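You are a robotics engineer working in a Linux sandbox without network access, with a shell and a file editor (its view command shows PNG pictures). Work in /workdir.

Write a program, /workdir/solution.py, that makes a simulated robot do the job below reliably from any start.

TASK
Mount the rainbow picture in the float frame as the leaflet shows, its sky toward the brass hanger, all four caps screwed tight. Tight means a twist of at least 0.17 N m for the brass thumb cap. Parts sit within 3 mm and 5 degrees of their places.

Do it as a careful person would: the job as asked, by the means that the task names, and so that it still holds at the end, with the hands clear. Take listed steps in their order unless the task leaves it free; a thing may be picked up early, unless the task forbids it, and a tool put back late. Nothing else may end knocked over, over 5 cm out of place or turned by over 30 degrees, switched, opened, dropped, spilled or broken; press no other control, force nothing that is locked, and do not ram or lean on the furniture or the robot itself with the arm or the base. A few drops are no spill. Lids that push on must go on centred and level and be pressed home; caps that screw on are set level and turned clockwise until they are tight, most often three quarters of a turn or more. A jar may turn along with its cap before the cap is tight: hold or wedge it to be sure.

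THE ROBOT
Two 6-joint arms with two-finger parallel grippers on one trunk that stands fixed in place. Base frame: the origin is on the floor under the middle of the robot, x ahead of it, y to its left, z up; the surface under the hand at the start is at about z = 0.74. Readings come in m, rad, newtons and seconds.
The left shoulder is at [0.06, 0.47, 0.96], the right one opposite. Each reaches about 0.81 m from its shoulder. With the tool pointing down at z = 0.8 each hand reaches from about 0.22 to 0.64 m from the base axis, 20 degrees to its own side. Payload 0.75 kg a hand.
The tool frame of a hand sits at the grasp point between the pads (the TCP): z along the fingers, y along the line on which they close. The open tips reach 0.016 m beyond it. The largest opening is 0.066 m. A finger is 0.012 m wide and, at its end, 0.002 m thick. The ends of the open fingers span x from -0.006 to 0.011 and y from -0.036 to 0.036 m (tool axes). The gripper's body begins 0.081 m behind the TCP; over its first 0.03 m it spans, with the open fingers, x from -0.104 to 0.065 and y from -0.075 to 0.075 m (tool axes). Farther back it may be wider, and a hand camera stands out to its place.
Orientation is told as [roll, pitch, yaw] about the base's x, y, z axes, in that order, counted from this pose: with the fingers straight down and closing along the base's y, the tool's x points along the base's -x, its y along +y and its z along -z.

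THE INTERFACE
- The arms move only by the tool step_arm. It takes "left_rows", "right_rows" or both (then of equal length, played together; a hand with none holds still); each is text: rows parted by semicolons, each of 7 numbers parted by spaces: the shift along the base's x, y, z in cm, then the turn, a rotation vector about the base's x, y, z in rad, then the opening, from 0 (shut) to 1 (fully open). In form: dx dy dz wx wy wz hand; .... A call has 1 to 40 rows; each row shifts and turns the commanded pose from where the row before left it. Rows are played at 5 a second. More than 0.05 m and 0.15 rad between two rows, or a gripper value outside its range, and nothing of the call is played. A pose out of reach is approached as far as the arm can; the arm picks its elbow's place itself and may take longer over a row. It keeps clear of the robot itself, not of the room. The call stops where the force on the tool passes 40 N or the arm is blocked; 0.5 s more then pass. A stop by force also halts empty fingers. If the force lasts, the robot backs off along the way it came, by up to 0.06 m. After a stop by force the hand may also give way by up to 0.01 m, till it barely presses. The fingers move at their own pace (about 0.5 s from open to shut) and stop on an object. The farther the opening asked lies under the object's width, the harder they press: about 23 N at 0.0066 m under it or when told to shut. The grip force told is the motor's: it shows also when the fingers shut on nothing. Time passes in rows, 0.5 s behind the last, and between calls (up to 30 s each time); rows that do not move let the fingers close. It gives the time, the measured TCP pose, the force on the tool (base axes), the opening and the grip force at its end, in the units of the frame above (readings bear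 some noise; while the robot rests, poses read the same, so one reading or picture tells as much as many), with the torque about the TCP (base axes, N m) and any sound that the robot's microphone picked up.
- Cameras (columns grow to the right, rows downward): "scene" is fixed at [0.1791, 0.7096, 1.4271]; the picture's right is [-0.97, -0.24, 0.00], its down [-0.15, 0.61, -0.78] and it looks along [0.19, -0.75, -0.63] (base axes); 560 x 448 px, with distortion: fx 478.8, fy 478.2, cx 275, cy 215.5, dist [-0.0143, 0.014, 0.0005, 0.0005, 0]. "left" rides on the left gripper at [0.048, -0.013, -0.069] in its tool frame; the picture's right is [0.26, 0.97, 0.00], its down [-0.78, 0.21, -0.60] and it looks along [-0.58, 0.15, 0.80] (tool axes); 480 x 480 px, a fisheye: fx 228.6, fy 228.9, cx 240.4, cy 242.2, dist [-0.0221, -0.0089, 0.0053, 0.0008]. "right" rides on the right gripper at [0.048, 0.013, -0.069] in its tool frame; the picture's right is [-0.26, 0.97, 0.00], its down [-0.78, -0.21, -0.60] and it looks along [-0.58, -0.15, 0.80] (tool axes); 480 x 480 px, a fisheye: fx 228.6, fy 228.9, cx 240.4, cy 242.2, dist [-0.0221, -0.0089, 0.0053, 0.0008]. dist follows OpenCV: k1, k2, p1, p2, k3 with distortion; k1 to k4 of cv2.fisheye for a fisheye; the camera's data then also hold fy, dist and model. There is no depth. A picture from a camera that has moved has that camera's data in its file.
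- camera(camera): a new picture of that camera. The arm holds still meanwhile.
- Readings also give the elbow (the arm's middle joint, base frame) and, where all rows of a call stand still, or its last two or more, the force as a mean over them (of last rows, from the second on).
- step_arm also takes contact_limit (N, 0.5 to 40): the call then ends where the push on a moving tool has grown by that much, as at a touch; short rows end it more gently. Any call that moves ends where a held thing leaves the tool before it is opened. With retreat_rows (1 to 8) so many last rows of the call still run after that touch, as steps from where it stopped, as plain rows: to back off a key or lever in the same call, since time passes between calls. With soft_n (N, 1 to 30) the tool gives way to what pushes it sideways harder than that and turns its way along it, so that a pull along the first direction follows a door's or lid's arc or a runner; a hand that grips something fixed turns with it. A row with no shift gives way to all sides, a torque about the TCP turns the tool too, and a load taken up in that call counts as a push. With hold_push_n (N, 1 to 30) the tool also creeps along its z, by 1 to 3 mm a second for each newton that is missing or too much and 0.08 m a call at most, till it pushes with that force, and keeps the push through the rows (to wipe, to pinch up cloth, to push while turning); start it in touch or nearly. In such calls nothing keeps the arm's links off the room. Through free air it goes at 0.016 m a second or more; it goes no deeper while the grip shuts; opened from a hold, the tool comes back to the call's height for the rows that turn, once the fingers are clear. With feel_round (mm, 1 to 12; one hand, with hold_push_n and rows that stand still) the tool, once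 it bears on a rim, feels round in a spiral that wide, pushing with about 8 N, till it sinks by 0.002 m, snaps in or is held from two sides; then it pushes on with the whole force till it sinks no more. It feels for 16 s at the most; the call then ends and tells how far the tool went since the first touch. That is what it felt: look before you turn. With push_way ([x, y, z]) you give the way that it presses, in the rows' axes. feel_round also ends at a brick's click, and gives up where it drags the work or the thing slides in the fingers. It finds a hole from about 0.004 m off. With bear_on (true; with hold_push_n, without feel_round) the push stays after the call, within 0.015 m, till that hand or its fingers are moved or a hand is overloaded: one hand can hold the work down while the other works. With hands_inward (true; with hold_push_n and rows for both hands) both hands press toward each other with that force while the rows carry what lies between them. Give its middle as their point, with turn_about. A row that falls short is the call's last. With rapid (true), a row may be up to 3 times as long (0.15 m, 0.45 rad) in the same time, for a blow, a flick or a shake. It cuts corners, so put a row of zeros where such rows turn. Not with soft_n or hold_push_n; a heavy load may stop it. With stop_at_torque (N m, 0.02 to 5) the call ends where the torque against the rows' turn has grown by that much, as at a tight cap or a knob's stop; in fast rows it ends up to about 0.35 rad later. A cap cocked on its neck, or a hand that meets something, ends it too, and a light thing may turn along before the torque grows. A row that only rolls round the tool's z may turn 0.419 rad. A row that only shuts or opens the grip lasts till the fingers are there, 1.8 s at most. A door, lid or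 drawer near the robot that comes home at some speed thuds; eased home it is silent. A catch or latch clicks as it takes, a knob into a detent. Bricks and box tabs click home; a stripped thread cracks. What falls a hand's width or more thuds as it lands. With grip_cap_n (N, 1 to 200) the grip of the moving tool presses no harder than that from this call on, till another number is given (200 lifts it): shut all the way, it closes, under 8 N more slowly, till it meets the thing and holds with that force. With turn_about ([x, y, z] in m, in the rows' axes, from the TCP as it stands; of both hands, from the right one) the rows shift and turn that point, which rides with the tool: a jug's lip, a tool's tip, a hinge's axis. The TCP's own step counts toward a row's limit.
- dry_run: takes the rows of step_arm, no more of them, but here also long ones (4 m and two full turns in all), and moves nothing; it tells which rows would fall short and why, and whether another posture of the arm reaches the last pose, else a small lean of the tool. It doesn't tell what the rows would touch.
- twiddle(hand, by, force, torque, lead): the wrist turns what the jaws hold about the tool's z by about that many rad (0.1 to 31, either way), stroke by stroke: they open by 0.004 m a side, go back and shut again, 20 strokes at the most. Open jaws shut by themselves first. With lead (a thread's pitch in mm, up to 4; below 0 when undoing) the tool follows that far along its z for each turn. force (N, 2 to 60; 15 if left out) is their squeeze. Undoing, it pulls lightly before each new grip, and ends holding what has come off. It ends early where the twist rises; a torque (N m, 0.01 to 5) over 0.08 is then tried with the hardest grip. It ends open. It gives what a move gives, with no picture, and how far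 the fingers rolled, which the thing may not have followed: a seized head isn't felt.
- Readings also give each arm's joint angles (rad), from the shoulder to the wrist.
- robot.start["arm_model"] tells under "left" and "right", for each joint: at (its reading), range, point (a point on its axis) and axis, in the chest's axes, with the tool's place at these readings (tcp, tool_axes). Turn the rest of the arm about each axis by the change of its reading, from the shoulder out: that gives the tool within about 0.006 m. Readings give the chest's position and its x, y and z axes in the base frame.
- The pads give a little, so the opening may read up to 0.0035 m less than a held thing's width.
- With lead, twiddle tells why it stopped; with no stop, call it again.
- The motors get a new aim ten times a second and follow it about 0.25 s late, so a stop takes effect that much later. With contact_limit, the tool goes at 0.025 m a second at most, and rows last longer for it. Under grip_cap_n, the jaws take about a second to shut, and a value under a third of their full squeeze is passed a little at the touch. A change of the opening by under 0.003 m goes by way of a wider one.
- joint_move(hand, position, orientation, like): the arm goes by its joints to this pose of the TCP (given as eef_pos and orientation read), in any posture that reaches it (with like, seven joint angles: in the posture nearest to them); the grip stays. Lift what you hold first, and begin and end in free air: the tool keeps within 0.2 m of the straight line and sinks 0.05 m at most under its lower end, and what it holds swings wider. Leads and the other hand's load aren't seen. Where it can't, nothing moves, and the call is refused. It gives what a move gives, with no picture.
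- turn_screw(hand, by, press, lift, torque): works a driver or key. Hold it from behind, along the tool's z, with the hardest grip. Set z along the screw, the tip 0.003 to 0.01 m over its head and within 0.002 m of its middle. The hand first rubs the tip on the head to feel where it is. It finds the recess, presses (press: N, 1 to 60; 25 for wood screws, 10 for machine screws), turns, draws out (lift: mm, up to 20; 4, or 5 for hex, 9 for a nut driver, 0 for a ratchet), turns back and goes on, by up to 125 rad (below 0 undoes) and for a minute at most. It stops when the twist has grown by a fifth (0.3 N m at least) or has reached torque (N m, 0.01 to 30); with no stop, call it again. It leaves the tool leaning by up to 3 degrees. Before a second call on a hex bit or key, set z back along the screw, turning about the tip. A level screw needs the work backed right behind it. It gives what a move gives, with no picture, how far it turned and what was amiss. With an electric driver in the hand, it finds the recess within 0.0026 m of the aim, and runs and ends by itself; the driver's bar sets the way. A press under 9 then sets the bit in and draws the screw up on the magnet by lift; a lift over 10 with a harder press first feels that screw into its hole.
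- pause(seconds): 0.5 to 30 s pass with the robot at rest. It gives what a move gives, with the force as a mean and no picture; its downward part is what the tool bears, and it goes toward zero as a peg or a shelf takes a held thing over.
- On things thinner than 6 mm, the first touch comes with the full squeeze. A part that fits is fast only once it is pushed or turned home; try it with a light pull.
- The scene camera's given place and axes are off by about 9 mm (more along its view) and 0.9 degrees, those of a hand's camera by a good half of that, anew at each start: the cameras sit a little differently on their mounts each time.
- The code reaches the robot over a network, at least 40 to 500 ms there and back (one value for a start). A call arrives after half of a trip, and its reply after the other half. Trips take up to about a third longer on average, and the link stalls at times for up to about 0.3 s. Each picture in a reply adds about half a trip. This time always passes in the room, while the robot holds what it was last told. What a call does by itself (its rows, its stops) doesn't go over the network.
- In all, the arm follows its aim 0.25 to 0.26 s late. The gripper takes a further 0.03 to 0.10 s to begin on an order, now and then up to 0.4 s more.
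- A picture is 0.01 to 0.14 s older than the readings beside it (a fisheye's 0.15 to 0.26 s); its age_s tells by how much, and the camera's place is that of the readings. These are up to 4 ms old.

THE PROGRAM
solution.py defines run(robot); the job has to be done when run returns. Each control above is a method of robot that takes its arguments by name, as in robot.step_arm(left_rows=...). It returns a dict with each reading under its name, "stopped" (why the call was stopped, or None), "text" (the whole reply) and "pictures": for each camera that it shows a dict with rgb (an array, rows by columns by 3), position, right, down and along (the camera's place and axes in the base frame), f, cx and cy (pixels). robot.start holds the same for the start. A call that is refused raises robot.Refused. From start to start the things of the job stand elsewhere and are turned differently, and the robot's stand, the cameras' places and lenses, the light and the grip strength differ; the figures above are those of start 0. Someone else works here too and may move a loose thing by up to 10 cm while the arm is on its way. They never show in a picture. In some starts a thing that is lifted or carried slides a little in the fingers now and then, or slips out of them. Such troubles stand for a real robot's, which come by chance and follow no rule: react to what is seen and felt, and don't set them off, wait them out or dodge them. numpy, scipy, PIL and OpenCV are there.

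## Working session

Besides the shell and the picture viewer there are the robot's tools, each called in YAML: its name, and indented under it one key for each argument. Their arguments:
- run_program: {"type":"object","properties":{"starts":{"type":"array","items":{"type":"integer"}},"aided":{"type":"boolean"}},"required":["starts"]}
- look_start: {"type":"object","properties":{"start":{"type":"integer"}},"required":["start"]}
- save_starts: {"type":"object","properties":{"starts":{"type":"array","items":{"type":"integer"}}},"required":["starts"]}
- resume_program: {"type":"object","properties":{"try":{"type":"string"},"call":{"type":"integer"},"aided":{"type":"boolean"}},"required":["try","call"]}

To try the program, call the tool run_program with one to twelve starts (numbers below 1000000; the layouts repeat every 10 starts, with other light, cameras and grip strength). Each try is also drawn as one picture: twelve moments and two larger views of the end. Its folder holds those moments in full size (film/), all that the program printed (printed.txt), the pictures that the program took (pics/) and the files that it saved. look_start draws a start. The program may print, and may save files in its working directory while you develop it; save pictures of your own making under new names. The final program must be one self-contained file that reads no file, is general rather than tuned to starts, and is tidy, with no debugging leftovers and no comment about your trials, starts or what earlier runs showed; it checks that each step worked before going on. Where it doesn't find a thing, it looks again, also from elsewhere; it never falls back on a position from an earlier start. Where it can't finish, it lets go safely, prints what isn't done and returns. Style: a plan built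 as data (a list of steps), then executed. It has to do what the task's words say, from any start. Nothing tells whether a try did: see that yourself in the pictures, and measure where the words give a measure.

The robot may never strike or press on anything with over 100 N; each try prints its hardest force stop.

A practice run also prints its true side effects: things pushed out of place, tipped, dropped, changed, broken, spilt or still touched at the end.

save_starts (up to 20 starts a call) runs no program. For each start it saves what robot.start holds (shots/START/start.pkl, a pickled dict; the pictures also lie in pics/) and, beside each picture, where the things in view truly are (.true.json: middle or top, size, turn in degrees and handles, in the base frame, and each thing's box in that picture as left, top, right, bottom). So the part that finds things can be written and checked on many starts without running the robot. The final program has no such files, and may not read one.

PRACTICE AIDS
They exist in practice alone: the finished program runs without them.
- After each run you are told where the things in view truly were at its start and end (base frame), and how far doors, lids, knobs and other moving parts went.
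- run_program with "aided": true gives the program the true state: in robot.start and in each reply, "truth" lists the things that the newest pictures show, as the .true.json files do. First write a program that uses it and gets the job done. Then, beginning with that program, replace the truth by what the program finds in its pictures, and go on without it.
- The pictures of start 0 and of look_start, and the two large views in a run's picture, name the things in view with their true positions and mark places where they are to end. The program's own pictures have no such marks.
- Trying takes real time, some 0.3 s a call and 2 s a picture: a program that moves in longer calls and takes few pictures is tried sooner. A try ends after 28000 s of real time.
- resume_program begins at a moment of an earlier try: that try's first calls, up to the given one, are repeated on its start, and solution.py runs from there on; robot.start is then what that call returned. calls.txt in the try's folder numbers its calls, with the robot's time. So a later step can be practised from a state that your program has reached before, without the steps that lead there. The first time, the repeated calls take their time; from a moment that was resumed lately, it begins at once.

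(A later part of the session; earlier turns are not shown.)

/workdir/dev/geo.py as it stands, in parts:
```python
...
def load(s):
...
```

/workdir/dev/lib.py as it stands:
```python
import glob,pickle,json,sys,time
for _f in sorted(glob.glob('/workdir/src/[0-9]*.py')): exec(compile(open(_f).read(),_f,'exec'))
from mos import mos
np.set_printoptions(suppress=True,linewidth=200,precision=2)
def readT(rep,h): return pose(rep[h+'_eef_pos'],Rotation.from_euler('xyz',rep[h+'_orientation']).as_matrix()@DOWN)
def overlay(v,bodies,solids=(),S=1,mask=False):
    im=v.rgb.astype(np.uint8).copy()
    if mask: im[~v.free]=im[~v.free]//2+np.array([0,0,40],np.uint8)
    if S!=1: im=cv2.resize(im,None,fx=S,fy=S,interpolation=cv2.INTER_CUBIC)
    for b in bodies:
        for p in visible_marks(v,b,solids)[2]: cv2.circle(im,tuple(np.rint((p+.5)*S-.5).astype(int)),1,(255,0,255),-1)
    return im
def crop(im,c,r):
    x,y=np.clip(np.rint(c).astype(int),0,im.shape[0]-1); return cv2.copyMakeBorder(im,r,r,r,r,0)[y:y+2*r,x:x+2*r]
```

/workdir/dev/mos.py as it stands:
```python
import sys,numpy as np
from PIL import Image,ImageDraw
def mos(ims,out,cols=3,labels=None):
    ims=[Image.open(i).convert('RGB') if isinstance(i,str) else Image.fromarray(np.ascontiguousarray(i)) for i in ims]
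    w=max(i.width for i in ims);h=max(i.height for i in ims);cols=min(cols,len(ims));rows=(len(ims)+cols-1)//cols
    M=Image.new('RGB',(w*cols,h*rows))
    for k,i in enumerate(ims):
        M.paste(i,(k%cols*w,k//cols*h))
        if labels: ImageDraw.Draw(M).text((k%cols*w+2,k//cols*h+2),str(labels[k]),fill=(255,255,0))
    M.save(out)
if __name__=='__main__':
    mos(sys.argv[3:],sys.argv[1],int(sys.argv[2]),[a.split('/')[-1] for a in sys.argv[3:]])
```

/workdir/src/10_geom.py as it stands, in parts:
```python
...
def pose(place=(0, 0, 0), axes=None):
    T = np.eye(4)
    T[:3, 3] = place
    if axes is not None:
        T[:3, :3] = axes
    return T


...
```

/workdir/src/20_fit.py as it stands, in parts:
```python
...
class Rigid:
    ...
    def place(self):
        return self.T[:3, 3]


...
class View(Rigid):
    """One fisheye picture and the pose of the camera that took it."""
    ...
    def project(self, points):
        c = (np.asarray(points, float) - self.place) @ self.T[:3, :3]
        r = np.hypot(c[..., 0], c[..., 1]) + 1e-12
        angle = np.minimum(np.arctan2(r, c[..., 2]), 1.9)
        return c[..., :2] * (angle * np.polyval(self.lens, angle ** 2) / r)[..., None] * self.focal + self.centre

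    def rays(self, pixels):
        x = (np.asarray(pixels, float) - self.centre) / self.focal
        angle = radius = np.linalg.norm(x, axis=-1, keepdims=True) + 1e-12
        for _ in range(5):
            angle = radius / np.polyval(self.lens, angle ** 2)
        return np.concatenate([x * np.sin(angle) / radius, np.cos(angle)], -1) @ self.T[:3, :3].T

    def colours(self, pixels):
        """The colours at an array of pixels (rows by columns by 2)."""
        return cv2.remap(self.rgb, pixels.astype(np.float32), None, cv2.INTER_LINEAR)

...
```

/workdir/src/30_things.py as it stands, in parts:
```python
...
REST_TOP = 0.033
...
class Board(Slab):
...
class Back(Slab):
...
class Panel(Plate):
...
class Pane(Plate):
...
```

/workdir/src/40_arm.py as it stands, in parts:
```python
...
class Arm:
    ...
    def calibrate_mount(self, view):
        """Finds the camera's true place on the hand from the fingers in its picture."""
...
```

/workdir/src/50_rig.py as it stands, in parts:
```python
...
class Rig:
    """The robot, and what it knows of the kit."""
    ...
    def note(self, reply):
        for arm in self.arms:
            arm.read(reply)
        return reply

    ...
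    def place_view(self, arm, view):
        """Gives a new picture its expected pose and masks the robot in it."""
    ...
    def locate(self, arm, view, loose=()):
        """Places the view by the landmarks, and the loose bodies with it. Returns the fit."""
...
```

run_program:
  starts: [0,10,21]
  aided: true

```text
start 0: the program ran to its end; ended at 423 s after 56 calls; force stops 0; side effects: none; picture: runs/007_start0/film.png
truly, at the start (base frame, m): rainbow gem panel middle [0.335, 0.215, 0.776], turned -90.0 degrees; clear acrylic pane middle [0.335, -0.325, 0.775], turned -90.0 degrees; silver spacer middle [0.365, 0.343, 0.758], turned 45.0 degrees; silver spacer middle [0.578, 0.138, 0.749], turned -42.0 degrees; silver spacer middle [0.329, 0.323, 0.758], turned -176.0 degrees; silver spacer middle [0.502, 0.24, 0.758], turned -171.0 degrees; brass thumb cap middle [0.638, -0.359, 0.748], turned -149.0 degrees; brass thumb cap middle [0.582, 0.012, 0.748], turned -77.0 degrees; brass thumb cap middle [0.518, -0.214, 0.756], turned 131.0 degrees; brass thumb cap middle [0.51, -0.349, 0.756], turned 122.0 degrees; walnut frame back middle [0.417, -0.055, 0.774], turned -90.0 degrees; frame project board middle [0.395, -0.055, 0.756], turned -90.0 degrees; float frame leaflet middle [0.74, -0.06, 0.873], turned -90.0 degrees
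truly, at the end (base frame, m): rainbow gem panel middle [0.336, 0.216, 0.776], turned -90.0 degrees; clear acrylic pane middle [0.337, -0.324, 0.775], turned -90.0 degrees; silver spacer middle [0.366, 0.344, 0.758], turned 45.0 degrees; silver spacer middle [0.578, 0.138, 0.749], turned -42.0 degrees; silver spacer middle [0.33, 0.324, 0.758], turned -176.0 degrees; silver spacer middle [0.503, 0.241, 0.758], turned -171.0 degrees; brass thumb cap middle [0.638, -0.359, 0.748], turned -149.0 degrees; brass thumb cap middle [0.582, 0.012, 0.748], turned -77.0 degrees; brass thumb cap middle [0.52, -0.213, 0.756], turned 131.0 degrees; brass thumb cap middle [0.356, -0.131, 0.799], turned 0.0 degrees; frame project board middle [0.397, -0.054, 0.756], turned -90.0 degrees; walnut frame back middle [0.428, -0.046, 0.774], turned -90.0 degrees; pink t-shirt middle [0.564, 0.485, 0.776], its own corners (two of the hem, then the upper outer ends) [[0.557, 0.549, 0.745], [0.544, 0.517, 0.746], [0.582, 0.407, 0.745], [0.532, 0.563, 0.746]], the middle of its top edge [0.596, 0.545, 0.777], 20% lying open; float frame leaflet middle [0.74, -0.06, 0.873], turned -90.0 degrees; white washing basket middle [0.665, 0.49, 0.77], turned -90.0 degrees

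start 10: the program ran to its end; ended at 93 s after 39 calls; force stops 0; side effects: none; picture: runs/007_start10/film.png
truly, at the start (base frame, m): rainbow gem panel middle [0.335, 0.215, 0.776], turned -90.0 degrees; clear acrylic pane middle [0.335, -0.325, 0.775], turned -90.0 degrees; silver spacer middle [0.365, 0.343, 0.758], turned 45.0 degrees; silver spacer middle [0.578, 0.137, 0.749], turned -42.0 degrees; silver spacer middle [0.329, 0.323, 0.758], turned -176.0 degrees; silver spacer middle [0.502, 0.24, 0.758], turned -171.0 degrees; brass thumb cap middle [0.638, -0.359, 0.748], turned -149.0 degrees; brass thumb cap middle [0.582, 0.012, 0.748], turned -77.0 degrees; brass thumb cap middle [0.518, -0.214, 0.756], turned 131.0 degrees; brass thumb cap middle [0.51, -0.349, 0.756], turned 122.0 degrees; walnut frame back middle [0.417, -0.055, 0.774], turned -90.0 degrees; frame project board middle [0.395, -0.055, 0.756], turned -90.0 degrees; float frame leaflet middle [0.74, -0.06, 0.873], turned -90.0 degrees
truly, at the end (base frame, m): rainbow gem panel middle [0.335, 0.215, 0.776], turned -90.0 degrees; clear acrylic pane middle [0.334, -0.323, 0.775], turned -88.0 degrees; silver spacer middle [0.365, 0.343, 0.758], turned 45.0 degrees; silver spacer middle [0.578, 0.137, 0.749], turned -42.0 degrees; silver spacer middle [0.329, 0.323, 0.758], turned -176.0 degrees; silver spacer middle [0.502, 0.24, 0.758], turned -171.0 degrees; brass thumb cap middle [0.638, -0.359, 0.748], turned -149.0 degrees; brass thumb cap middle [0.582, 0.012, 0.748], turned -77.0 degrees; walnut frame back middle [0.417, -0.055, 0.774], turned -90.0 degrees; frame project board middle [0.395, -0.055, 0.756], turned -90.0 degrees; float frame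 leaflet middle [0.74, -0.06, 0.873], turned -90.0 degrees

start 21: the program ran to its end; ended at 202 s after 222 calls; force stops 0; side effects: none; picture: runs/007_start21/film.png
truly, at the start (base frame, m): rainbow gem panel middle [0.385, 0.165, 0.776], turned -90.0 degrees; clear acrylic pane middle [0.385, -0.375, 0.775], turned -90.0 degrees; silver spacer middle [0.531, 0.279, 0.758], turned 69.0 degrees; silver spacer middle [0.294, 0.132, 0.758], turned 33.0 degrees; silver spacer middle [0.441, 0.039, 0.758], turned 43.0 degrees; silver spacer middle [0.583, 0.108, 0.758], turned 76.0 degrees; brass thumb cap middle [0.295, -0.068, 0.756], turned -75.0 degrees; brass thumb cap middle [0.619, -0.218, 0.748], turned -103.0 degrees; brass thumb cap middle [0.532, -0.27, 0.756], turned -44.0 degrees; brass thumb cap middle [0.492, -0.372, 0.756], turned -9.0 degrees; walnut frame back middle [0.467, -0.105, 0.774], turned -90.0 degrees; frame project board middle [0.445, -0.105, 0.756], turned -90.0 degrees; pink t-shirt middle [0.614, 0.435, 0.776], its own corners (two of the hem, then the upper outer ends) [[0.607, 0.499, 0.745], [0.594, 0.467, 0.746], [0.632, 0.357, 0.745], [0.582, 0.513, 0.746]], the middle of its top edge [0.646, 0.495, 0.777], 20% lying open
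truly, at the end (base frame, m): rainbow gem panel middle [0.385, 0.165, 0.776], turned -90.0 degrees; clear acrylic pane middle [0.385, -0.375, 0.775], turned -90.0 degrees; silver spacer middle [0.531, 0.279, 0.758], turned 69.0 degrees; silver spacer middle [0.294, 0.132, 0.758], turned 33.0 degrees; silver spacer middle [0.441, 0.039, 0.758], turned 43.0 degrees; silver spacer middle [0.583, 0.108, 0.758], turned 76.0 degrees; brass thumb cap middle [0.295, -0.068, 0.756], turned -75.0 degrees; brass thumb cap middle [0.619, -0.218, 0.748], turned -103.0 degrees; brass thumb cap middle [0.532, -0.27, 0.756], turned -44.0 degrees; brass thumb cap middle [0.492, -0.372, 0.756], turned -9.0 degrees; walnut frame back middle [0.467, -0.105, 0.774], turned -90.0 degrees; frame project board middle [0.445, -0.105, 0.756], turned -90.0 degrees; float frame leaflet middle [0.759, -0.086, 0.873], turned -94.0 degrees; pink t-shirt middle [0.614, 0.435, 0.776], its own corners (two of the hem, then the upper outer ends) [[0.607, 0.499, 0.745], [0.594, 0.467, 0.746], [0.632, 0.357, 0.745], [0.582, 0.513, 0.746]], the middle of its top edge [0.646, 0.495, 0.777], 20% lying open
```

```bash
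cd /workdir; tail -n +11 runs/007_start0/out.txt runs/007_start10/out.txt
```

```text
==> runs/007_start0/out.txt <==
21   servo [-1.5  0.2 -0.5  0.3 -3.9  2.8] read [ 1.5 -0.4  0.6]
23   servo [ 0.7  0.7  1.2 -1.1  1.1  2.5] read [ 1.1 -0.5  0.5]
25   servo [-0.3 -0.8 -1.9 -1.   3.2 -7.8] read [ 1.3 -0.4  0.7]
27 w 0.0232 22.9 [([105.0, -293.0, 17.0], 122.0, 0)]
27 hold [ 3.1  0.  14.2]
31   servo [-1.   0.7 -1.4 -1.8 -2.3  3.7] read [ 0.8 -0.6  0.6]
33   servo [-0.   0.4  0.9  1.   6.5 -5.5] read [ 0.9 -0.6  0.6]
33 [([-60.0, -86.0, 70.0], 123.0, 0)]
35 down 0 [-0.4  0.5 -0.2 -2.3  4.2 -2.8] [-5.9 -5.9  1.2] [([-60.0, -85.0, 66.0], 122.0, 0)]
37 down -0.003 [-0.   0.  -2.9  2.3  4.9 -8.4] [0.3 1.5 2.8] [([-60.0, -85.0, 64.0], 122.0, 0)]
39 down -0.006 [ -0.1   0.2  -6.    3.7   5.  -10.4] [1.2 2.1 3.5] [([-60.0, -85.0, 60.0], 122.0, 0)]
41 down -0.009 [ -0.1   0.2  -6.    4.4   4.6 -10.6] [1.  1.2 9.5] [([-60.0, -85.0, 60.0], 122.0, 0)]
42 !! twiddle None {'fingers rolled': 2.321, 'strokes': 5}
42 133.6 [-0.11, 0.03, 0.08] 0.066
43 [    0.6     2.2   -32.8   -58.     37.4 -2799.8] [([-60.0, -86.0, 60.0], 0.0, 0)] [([12.0, 0.0, 34.0], -90.0, 0)]
44 !! twiddle None {'fingers rolled': 0.785, 'strokes': 3}
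44 202.0 [0.08, -0.05, 0.01] 0.0659
45 [    1.      3.8   -38.6   -63.     43.8 -2348.4] [([-53.0, -80.0, 60.0], -39.0, 0)] [([18.0, 5.0, 34.0], -90.0, 0)]
46 !! twiddle the arm has no room for the strokes {'fingers rolled': 0.052, 'strokes': 3}
46 225.0 [-0.06, -0.14, 0.04] 0.0148
47 [    2.4     4.2   -38.4  -109.4    73.9 -2850.8] [([-53.0, -79.0, 60.0], -41.0, 0)] [([19.0, 6.0, 34.0], -90.0, 0)]
48 !! twiddle None {'fingers rolled': 3.002, 'strokes': 4}
48 289.4 [0.03, 0.07, 0.06] 0.0659
49 [    2.3     9.5   -38.2   -46.3   114.9 -1357.4] [([-53.0, -75.0, 59.0], 131.0, 0)] [([20.0, 10.0, 34.0], -91.0, 0)]
50 !! twiddle None {'fingers rolled': 1.1, 'strokes': 4}
50 361.1 [0.09, -0.12, 0.03] 0.0653
51 [    2.2    12.    -36.3  -178.2    91.8 -2873. ] [([-49.0, -77.0, 59.0], 67.0, 0)] [([22.0, 9.0, 34.0], -90.0, 0)]
52 !! twiddle the force on the tool changed by as much as was asked; the commanded pose is now the measured one {'fingers rolled': 1.047, 'strokes': 2}
52 418.0 [0.06, -0.15, 0.02] 0.0653
53 [    6.2     6.7   -36.1  -218.3    65.4 -2877.4] [([-49.0, -76.0, 59.0], 0.0, 0)] [([23.0, 9.0, 34.0], -90.0, 0)]
56 [([-49.0, -76.0, 59.0], 0.0, 0)]
56 [{'name': 'brass thumb cap', 'centre': [0.638, -0.359, 0.748], 'size': [0.024, 0.024, 0.015], 'yaw': -149.0, 'tilt': 0, 'foot_top_z': [0.74, 0.755]}, {'name': 'brass thumb cap', 'centre': [0.582, 0.012, 0.748], 'size': [0.024, 0.024, 0.015], 'yaw': -77.0, 'tilt': 0, 'foot_top_z': [0.74, 0.755]}, {'name': 'brass thumb cap', 'centre': [0.52, -0.213, 0.756], 'size': [0.024, 0.024, 0.015], 'yaw': 131.0, 'tilt': 0, 'foot_top_z': [0.749, 0.764]}, {'name': 'brass thumb cap', 'centre': [0.356, -0.131, 0.799], 'size': [0.024, 0.024, 0.015], 'yaw': 0.0, 'tilt': 0, 'foot_top_z': [0.792, 0.807]}, {'name': 'walnut frame back', 'centre':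 [0.428, -0.046, 0.774], 'size': [0.23, 0.204, 0.049], 'yaw': -90.0, 'tilt': 0, 'foot_top_z': [0.749, 0.798]}]

==> runs/007_start10/out.txt <==
16 1 [-0.4  0.6  2.3  1.1  1.2 -1.4] [ 0.3  0.8  2.   1.9  1.3 -1.3]
16 -1 [-0.4  0.6  2.3  1.1  1.2  1.8] [0.3 0.8 2.  1.9 1.3 1.9]
17 !! step_arm None {'the right forearm leant on something, up to 13 N': ''}
19 !! step_arm stopped in row 4 (right hand): the arm was blocked; the commanded pose is now the measured one {'the right forearm leant on something, up to 21 N': '', 'stops so far': 1, 'stopped in row 4 (right hand)': 'the arm was blocked; the commanded pose is now the measured one'}
20   servo [  0.1 -11.  -85.8 -13.6 -12.8 -12.6] read [-0.5 -1.3  0.4]
21 !! step_arm stopped in row 6 (right hand): the arm was blocked; the commanded pose is now the measured one {'the right forearm leant on something, up to 15 N': '', 'stops so far': 2, 'stopped in row 6 (right hand)': 'the arm was blocked; the commanded pose is now the measured one'}
22   servo [  1.7 -10.9 -54.  -10.4 -11.2 -20.4] read [-0.3 -1.   0.2]
22 [([-70.0, 270.0, 36.0], -90.0, 0), ([-70.0, -270.0, 35.0], -90.0, 0)]
23 !! step_arm None {'stops so far': 2}
26 !! step_arm None {'stops so far': 2}
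26 raised [([-70.0, 270.0, 36.0], -90.0, 0), ([-71.0, -268.0, 35.0], -88.0, 0)] [-3.6  2.   4.8]
27 !! step_arm None {'stops so far': 2}
27 0.0001 [([-70.0, 270.0, 36.0], -90.0, 0), ([-71.0, -268.0, 35.0], -88.0, 0)] [-2.7  1.9  4. ]
29 !! step_arm None {'stops so far': 2}
30 lifted 0.0001 [([-70.0, 270.0, 36.0], -90.0, 0), ([-71.0, -268.0, 35.0], -88.0, 0)] 10.671171291488605 [ -68.7 -356.7  139.5]
32 !! step_arm None {'stops so far': 2}
33 over 0.0001 [([-70.0, 270.0, 36.0], -90.0, 0), ([-71.0, -268.0, 35.0], -88.0, 0)] 8.276721486152285 [ -2.1 -92.2 109.8]
34 !! step_arm None {'stops so far': 2}
37 !! step_arm None {'stops so far': 2}
38 [([-70.0, 270.0, 36.0], -90.0, 0), ([-71.0, -268.0, 35.0], -88.0, 0)]
39 !! pause None {'stops so far': 2}
39 0.0001 [([-70.0, 270.0, 36.0], -90.0, 0), ([-71.0, -268.0, 35.0], -88.0, 0)]
```

```bash
cd /workdir/dev; P=../runs/007_start10/pics; ls $P/*.png | tail -12 | xargs -n1 basename | tr '\n' ' '; python3 mos.py a.png 3 $(ls $P/*.png | sed -n '13p;14p;15p'); python3 - <<'E'
import pickle
L=pickle.load(open('../runs/007_start10/log.pkl','rb'))['log']
for i in (17,19,21,23): print(L[i][2]['right_eef_pos'],L[i][2]['right_joint angles'],L[i][2]['right_elbow'],L[i][2]['right_wrist_force'])
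E
```

```text
023_right.png 025_right.png 027_right.png 030_right.png 031_scene.png 035_right.png 037_right.png 038_scene.png 041_right.png 044_left.png 045_scene.png 048_left.png [0.3357, -0.444, 0.8782] [-0.492, 0.316, 0.0, 2.246, 0.892, 1.391, -1.103] [0.1917, -0.5416, 1.23] [1.9, 5.3, 4.7]
[0.3342, -0.4432, 0.8614] [-0.492, 0.37, 0.0, 2.25, 0.901, 1.361, -1.141] [0.206, -0.5468, 1.2183] [1.3, -0.3, -2.9]
[0.3322, -0.4437, 0.8296] [-0.492, 0.473, 0.0, 2.244, 0.909, 1.302, -1.222] [0.224, -0.5592, 1.1987] [3.2, -0.3, -5.6]
[0.3326, -0.4161, 0.7765] [-0.414, 0.628, 0.0, 2.272, 1.054, 1.155, -1.374] [0.2627, -0.561, 1.1677] [1.9, -3.7, 4.5]
```

View /workdir/dev/a.png

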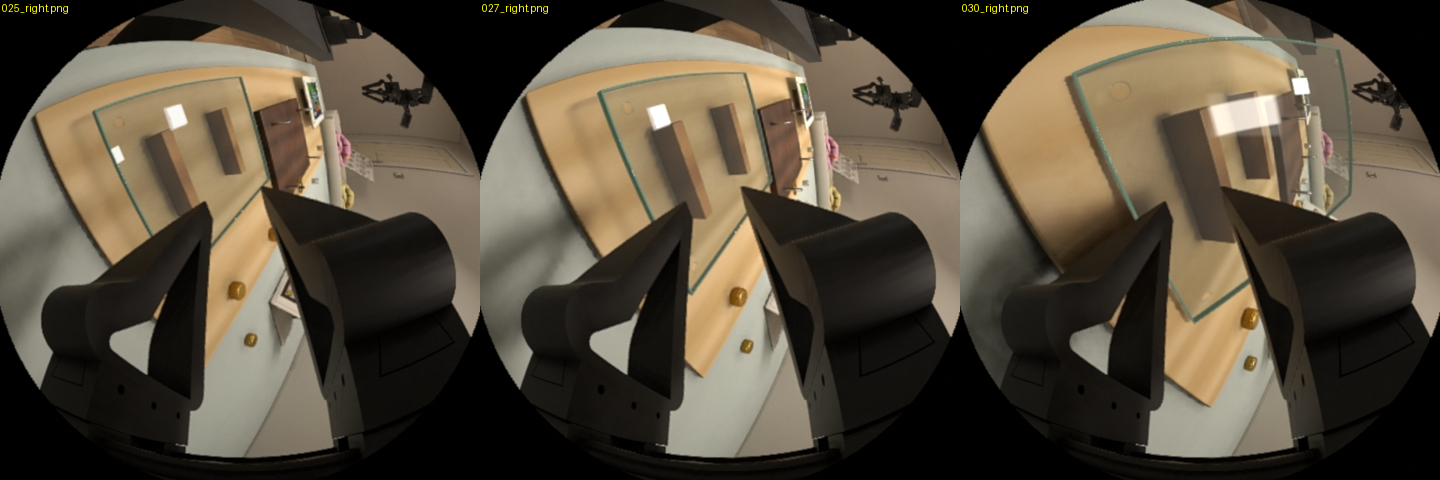

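```bash
cd /workdir/dev; cat > top.py <<'E'
from lib import *
L=pickle.load(open('../runs/007_start10/log.pkl','rb'))['log']
class Fake: start=L[0][2]
rig=Rig(Fake); O=np.array([.405,-.055,.74])
rig.board,rig.back,rig.panel,rig.pane=Board(pose([-.01,0,0])),Back(pose()),Panel(pose([-.07,.27,REST_TOP])),Pane(pose([-.07,-.27,REST_TOP]))
rig.landmarks=[rig.board,rig.back,rig.panel,rig.pane]; rig.solids=[rig.back,rig.panel]
for arm in rig.arms:
    arm.base=pose(-O); v=View(Fake.start['pictures'][arm.hand]); arm.calibrate_mount(v); rig.locate(arm,rig.place_view(arm,v))
V={}
for i,(n,k,r) in enumerate(L[1:25],1):
    if n=='camera':
        arm=rig.arms[k['camera']=='right']; v=rig.place_view(arm,View(r['pictures'][arm.hand])); rig.locate(arm,v); V[i]=v
    else: rig.note(r)
xs,ys=np.meshgrid(np.arange(.6,-.4,-.002),np.arange(.8,-.8,-.002),indexing='ij')
P=np.dstack([xs,ys,0*xs])
im=np.where((ys>0)[...,None],V[8].colours(V[8].project(P)),V[16].colours(V[16].project(P))).astype(np.uint8); im[::50,::2]=255; im[::2,::50]=255
mos([im,Fake.start['pictures']['scene']['rgb']],'a.png',2)
v=V[24]
for uv,z in (((205,115),.033),((230,110),.033),((245,237),.033),((273,241),.033),((283,96),.033),((297,95),.033),((290,177),.033),((311,178),.033)):
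    r=v.rays(uv); print((v.place+r*(z-v.place[2])/r[2])*1e3)
E
python3 top.py
```

```text
[-113.42 -346.37   33.  ]
[-111.58 -329.04   33.  ]
[ -56.21 -346.98   33.  ]
[ -33.85 -322.87   33.  ]
[-109.32 -258.16   33.  ]
[-106.62 -222.59   33.  ]
[ -54.84 -279.22   33.  ]
[ -30.2  -227.87   33.  ]
```

View /workdir/dev/a.png

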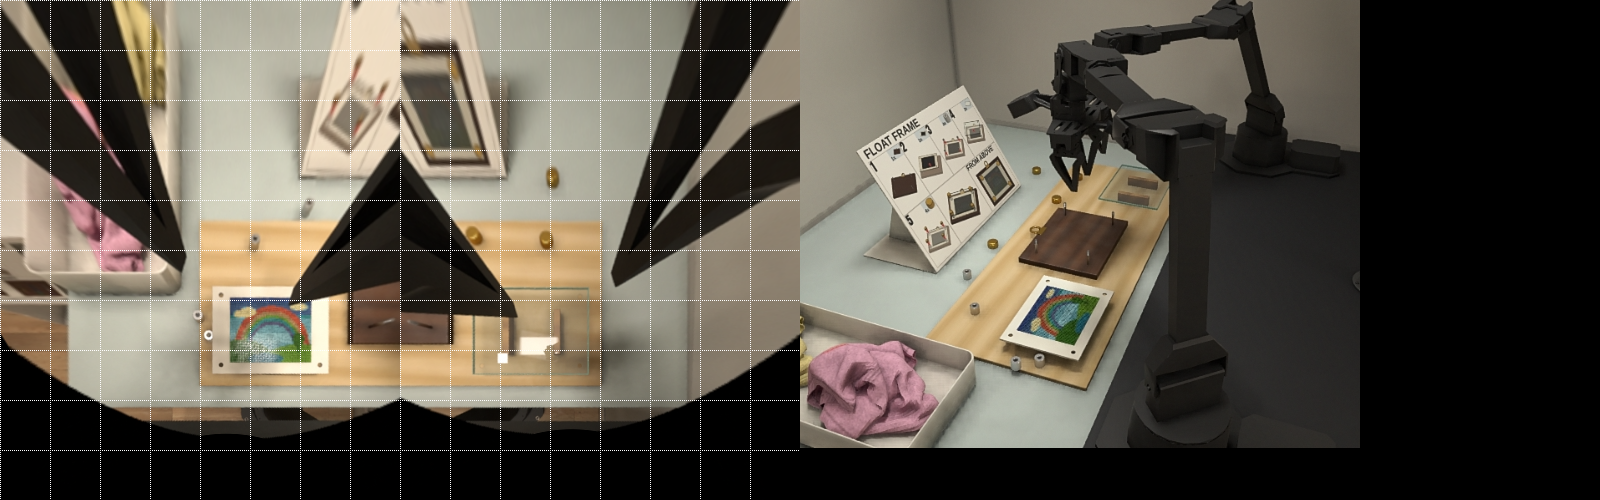

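```bash
cd /workdir && cat build.sh && ls -la src dev runs && cat src/00_head.py src/10_geom.py
```

```text
#!/bin/sh
cd /workdir; cat src/[0-9]*.py "$@" > solution.py
dev:
total 6012
drwxr-xr-x 2 agent agent    4096 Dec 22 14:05 .
drwxr-xr-x 8 agent agent    4096 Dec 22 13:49 ..
-rw-r--r-- 1 agent agent   34842 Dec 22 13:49 Ts.pkl
-rw-r--r-- 1 agent agent  722761 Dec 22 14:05 a.png
-rw-r--r-- 1 agent agent     794 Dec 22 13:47 an.py
-rw-r--r-- 1 agent agent    1762 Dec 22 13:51 arm.py
-rw-r--r-- 1 agent agent     689 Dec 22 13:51 arm2.py
-rw-r--r-- 1 agent agent 1051196 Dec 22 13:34 b.png
-rw-r--r-- 1 agent agent    1766 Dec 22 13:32 base0.py
-rw-r--r-- 1 agent agent    1728 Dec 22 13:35 cam0.py
-rw-r--r-- 1 agent agent    3676 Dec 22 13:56 e1.py
-rw-r--r-- 1 agent agent    3323 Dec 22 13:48 fing.py
-rw-r--r-- 1 agent agent    3538 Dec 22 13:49 geo.py
-rw-r--r-- 1 agent agent    2109 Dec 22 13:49 geo2.py
-rw-r--r-- 1 agent agent    1417 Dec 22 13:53 harness.py
-rw-r--r-- 1 agent agent    1481 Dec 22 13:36 kin0.py
-rw-r--r-- 1 agent agent     840 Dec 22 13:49 lib.py
-rw-r--r-- 1 agent agent  234721 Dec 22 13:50 loc.pkl
-rw-r--r-- 1 agent agent 1975369 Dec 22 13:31 m0.png
-rw-r--r-- 1 agent agent 2025406 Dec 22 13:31 m1.png
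-rw-r--r-- 1 agent agent     668 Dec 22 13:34 mos.py
-rw-r--r-- 1 agent agent    6773 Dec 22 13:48 mounts.pkl
-rw-r--r-- 1 agent agent     442 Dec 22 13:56 moved.py
-rw-r--r-- 1 agent agent     686 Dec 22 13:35 ov.py
-rw-r--r-- 1 agent agent    1272 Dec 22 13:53 setup0.py
-rw-r--r-- 1 agent agent     955 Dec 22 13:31 tab.py
-rw-r--r-- 1 agent agent    1265 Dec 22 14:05 top.py
-rw-r--r-- 1 agent agent     678 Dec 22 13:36 z.py
-rw-r--r-- 1 agent agent     262 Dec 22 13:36 z2.py

runs:
total 52
drwxr-xr-x 13 agent agent 4096 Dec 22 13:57 .
drwxr-xr-x  8 agent agent 4096 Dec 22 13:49 ..
drwxr-xr-x  3 agent agent 4096 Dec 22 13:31 002_start1
drwxr-xr-x  4 agent agent 4096 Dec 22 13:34 003_start0
drwxr-xr-x  4 agent agent 4096 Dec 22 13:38 004_start0
drwxr-xr-x  4 agent agent 4096 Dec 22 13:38 004_start1
drwxr-xr-x  4 agent agent 4096 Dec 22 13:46 005_start0
drwxr-xr-x  4 agent agent 4096 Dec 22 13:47 005_start5
drwxr-xr-x  4 agent agent 4096 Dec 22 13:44 005_start9
drwxr-xr-x  4 agent agent 4096 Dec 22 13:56 006_start0
drwxr-xr-x  4 agent agent 4096 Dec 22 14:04 007_start0
drwxr-xr-x  4 agent agent 4096 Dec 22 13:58 007_start10
drwxr-xr-x  4 agent agent 4096 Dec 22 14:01 007_start21

src:
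total 52
drwxr-xr-x 2 agent agent  4096 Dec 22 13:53 .
drwxr-xr-x 8 agent agent  4096 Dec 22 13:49 ..
-rw-r--r-- 1 agent agent   389 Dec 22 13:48 00_head.py
-rw-r--r-- 1 agent agent  3343 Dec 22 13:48 10_geom.py
-rw-r--r-- 1 agent agent 10457 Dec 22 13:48 20_fit.py
-rw-r--r-- 1 agent agent  4557 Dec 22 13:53 30_things.py
-rw-r--r-- 1 agent agent  6346 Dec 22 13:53 40_arm.py
-rw-r--r-- 1 agent agent  5400 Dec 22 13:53 50_rig.py
"""Mounts the rainbow picture in the float frame: picture, four spacers, pane, four caps.

The arms' readings are too rough for 1 mm fits, so every hand picture is placed by the edges of
the board and the frame, and every part is steered by what the pictures show.
"""
import itertools

import cv2
import numpy as np
from scipy import ndimage
from scipy.spatial.transform import Rotation


# ---------------------------------------------------------------- poses and kinematics

X, Y, Z = np.eye(3)
HANDS = ("left", "right")
SIDE = {"left": -1.0, "right": 1.0}
DOWN = np.diag([-1.0, 1.0, -1.0])
UPPER_ARM, ARM_BEND, FOREARM, HAND_LENGTH = 0.30585, 0.19595, 0.3, 0.1998


def turn(vector):
    """The rotation matrix of a rotation vector."""
    return cv2.Rodrigues(np.asarray(vector, float))[0]


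def turn_vector(matrix):
    return Rotation.from_matrix(matrix).as_rotvec()


def unit(v):
    return v / (np.linalg.norm(v, axis=-1, keepdims=True) + 1e-12)


def wrap(angle):
    return (angle + np.pi) % (2 * np.pi) - np.pi


def heading(angle):
    return np.array([np.cos(angle), np.sin(angle), 0.0])


def bearing(v):
    return np.arctan2(v[1], v[0])


def pose(place=(0, 0, 0), axes=None):
    T = np.eye(4)
    T[:3, 3] = place
    if axes is not None:
        T[:3, :3] = axes
    return T


def inverse(T):
    return pose(-T[:3, :3].T @ T[:3, 3], T[:3, :3].T)


def carry(T, points):
    return np.asarray(points, float) @ T[:3, :3].T + T[:3, 3]


def shifted(T, shift):
    return pose(T[:3, 3] + shift, T[:3, :3])


def nudged(T, step):
    """T shifted by step[:3] and turned about its own origin by step[3:]."""
    return pose(T[:3, 3] + step[:3], turn(step[3:]) @ T[:3, :3])


def gap(A, B):
    """The step that nudges A into B."""
    return np.r_[B[:3, 3] - A[:3, 3], turn_vector(B[:3, :3] @ A[:3, :3].T)]


def shoulder(hand):
    return np.array([0.06, -0.47 * SIDE[hand], 0.96])


def chain(hand, q):
    """The tool's pose, and each joint's axis and a point on it."""
    s, root = SIDE[hand], shoulder(hand)
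    waist = turn(Z * s * q[0])
    elbow = root + waist @ turn(Y * (q[1] + ARM_BEND))[:, 2] * UPPER_ARM
    fore = waist @ turn(Y * (q[1] + q[2]))
    wrist = elbow + fore[:, 2] * FOREARM
    rolled = fore @ turn(Z * s * q[3])
    tool = rolled @ turn(Y * q[4]) @ turn(Z * s * q[5])
    axes = np.array([s * Z, waist[:, 1], waist[:, 1], s * fore[:, 2], rolled[:, 1], s * tool[:, 2]])
    points = np.array([root, root, elbow, wrist, wrist, wrist])
    return pose(wrist + tool[:, 2] * HAND_LENGTH, tool), axes, points


def forward(hand, q):
    return chain(hand, q)[0]


def jacobian(hand, q):
    T, axes, points = chain(hand, q)
    return np.vstack([np.cross(axes, T[:3, 3] - points).T, axes.T])


def backward(hand, T, near=None):
    """The joint angles for a tool pose (of the two wrist postures the one next to near), or None."""
    s = SIDE[hand]
    w = T[:3, 3] - T[:3, 2] * HAND_LENGTH - shoulder(hand)
    cosine = (w @ w - UPPER_ARM ** 2 - FOREARM ** 2) / (2 * UPPER_ARM * FOREARM)
    if cosine > 1.01:
        return None
    bend, swing = np.arccos(np.clip(cosine, -1, 1)), bearing(w)
    lean = np.arctan2(np.hypot(w[0], w[1]), w[2])
    lean -= np.arctan2(FOREARM * np.sin(bend), UPPER_ARM + FOREARM * np.cos(bend))
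    M = (turn(Z * swing) @ turn(Y * (lean + bend))).T @ T[:3, :3]
    q = np.array([s * swing, lean - ARM_BEND, bend + ARM_BEND, s * np.arctan2(M[1, 2], M[0, 2]),
                  np.arccos(np.clip(M[2, 2], -1, 1)), s * np.arctan2(M[2, 1], -M[2, 0])])
    if near is not None:
        flipped = np.r_[q[:3], wrap(q[3] + np.pi), -q[4], wrap(q[5] + np.pi)]
        if np.abs(flipped - near).sum() < np.abs(q - near).sum():
            return flipped
    return q
```

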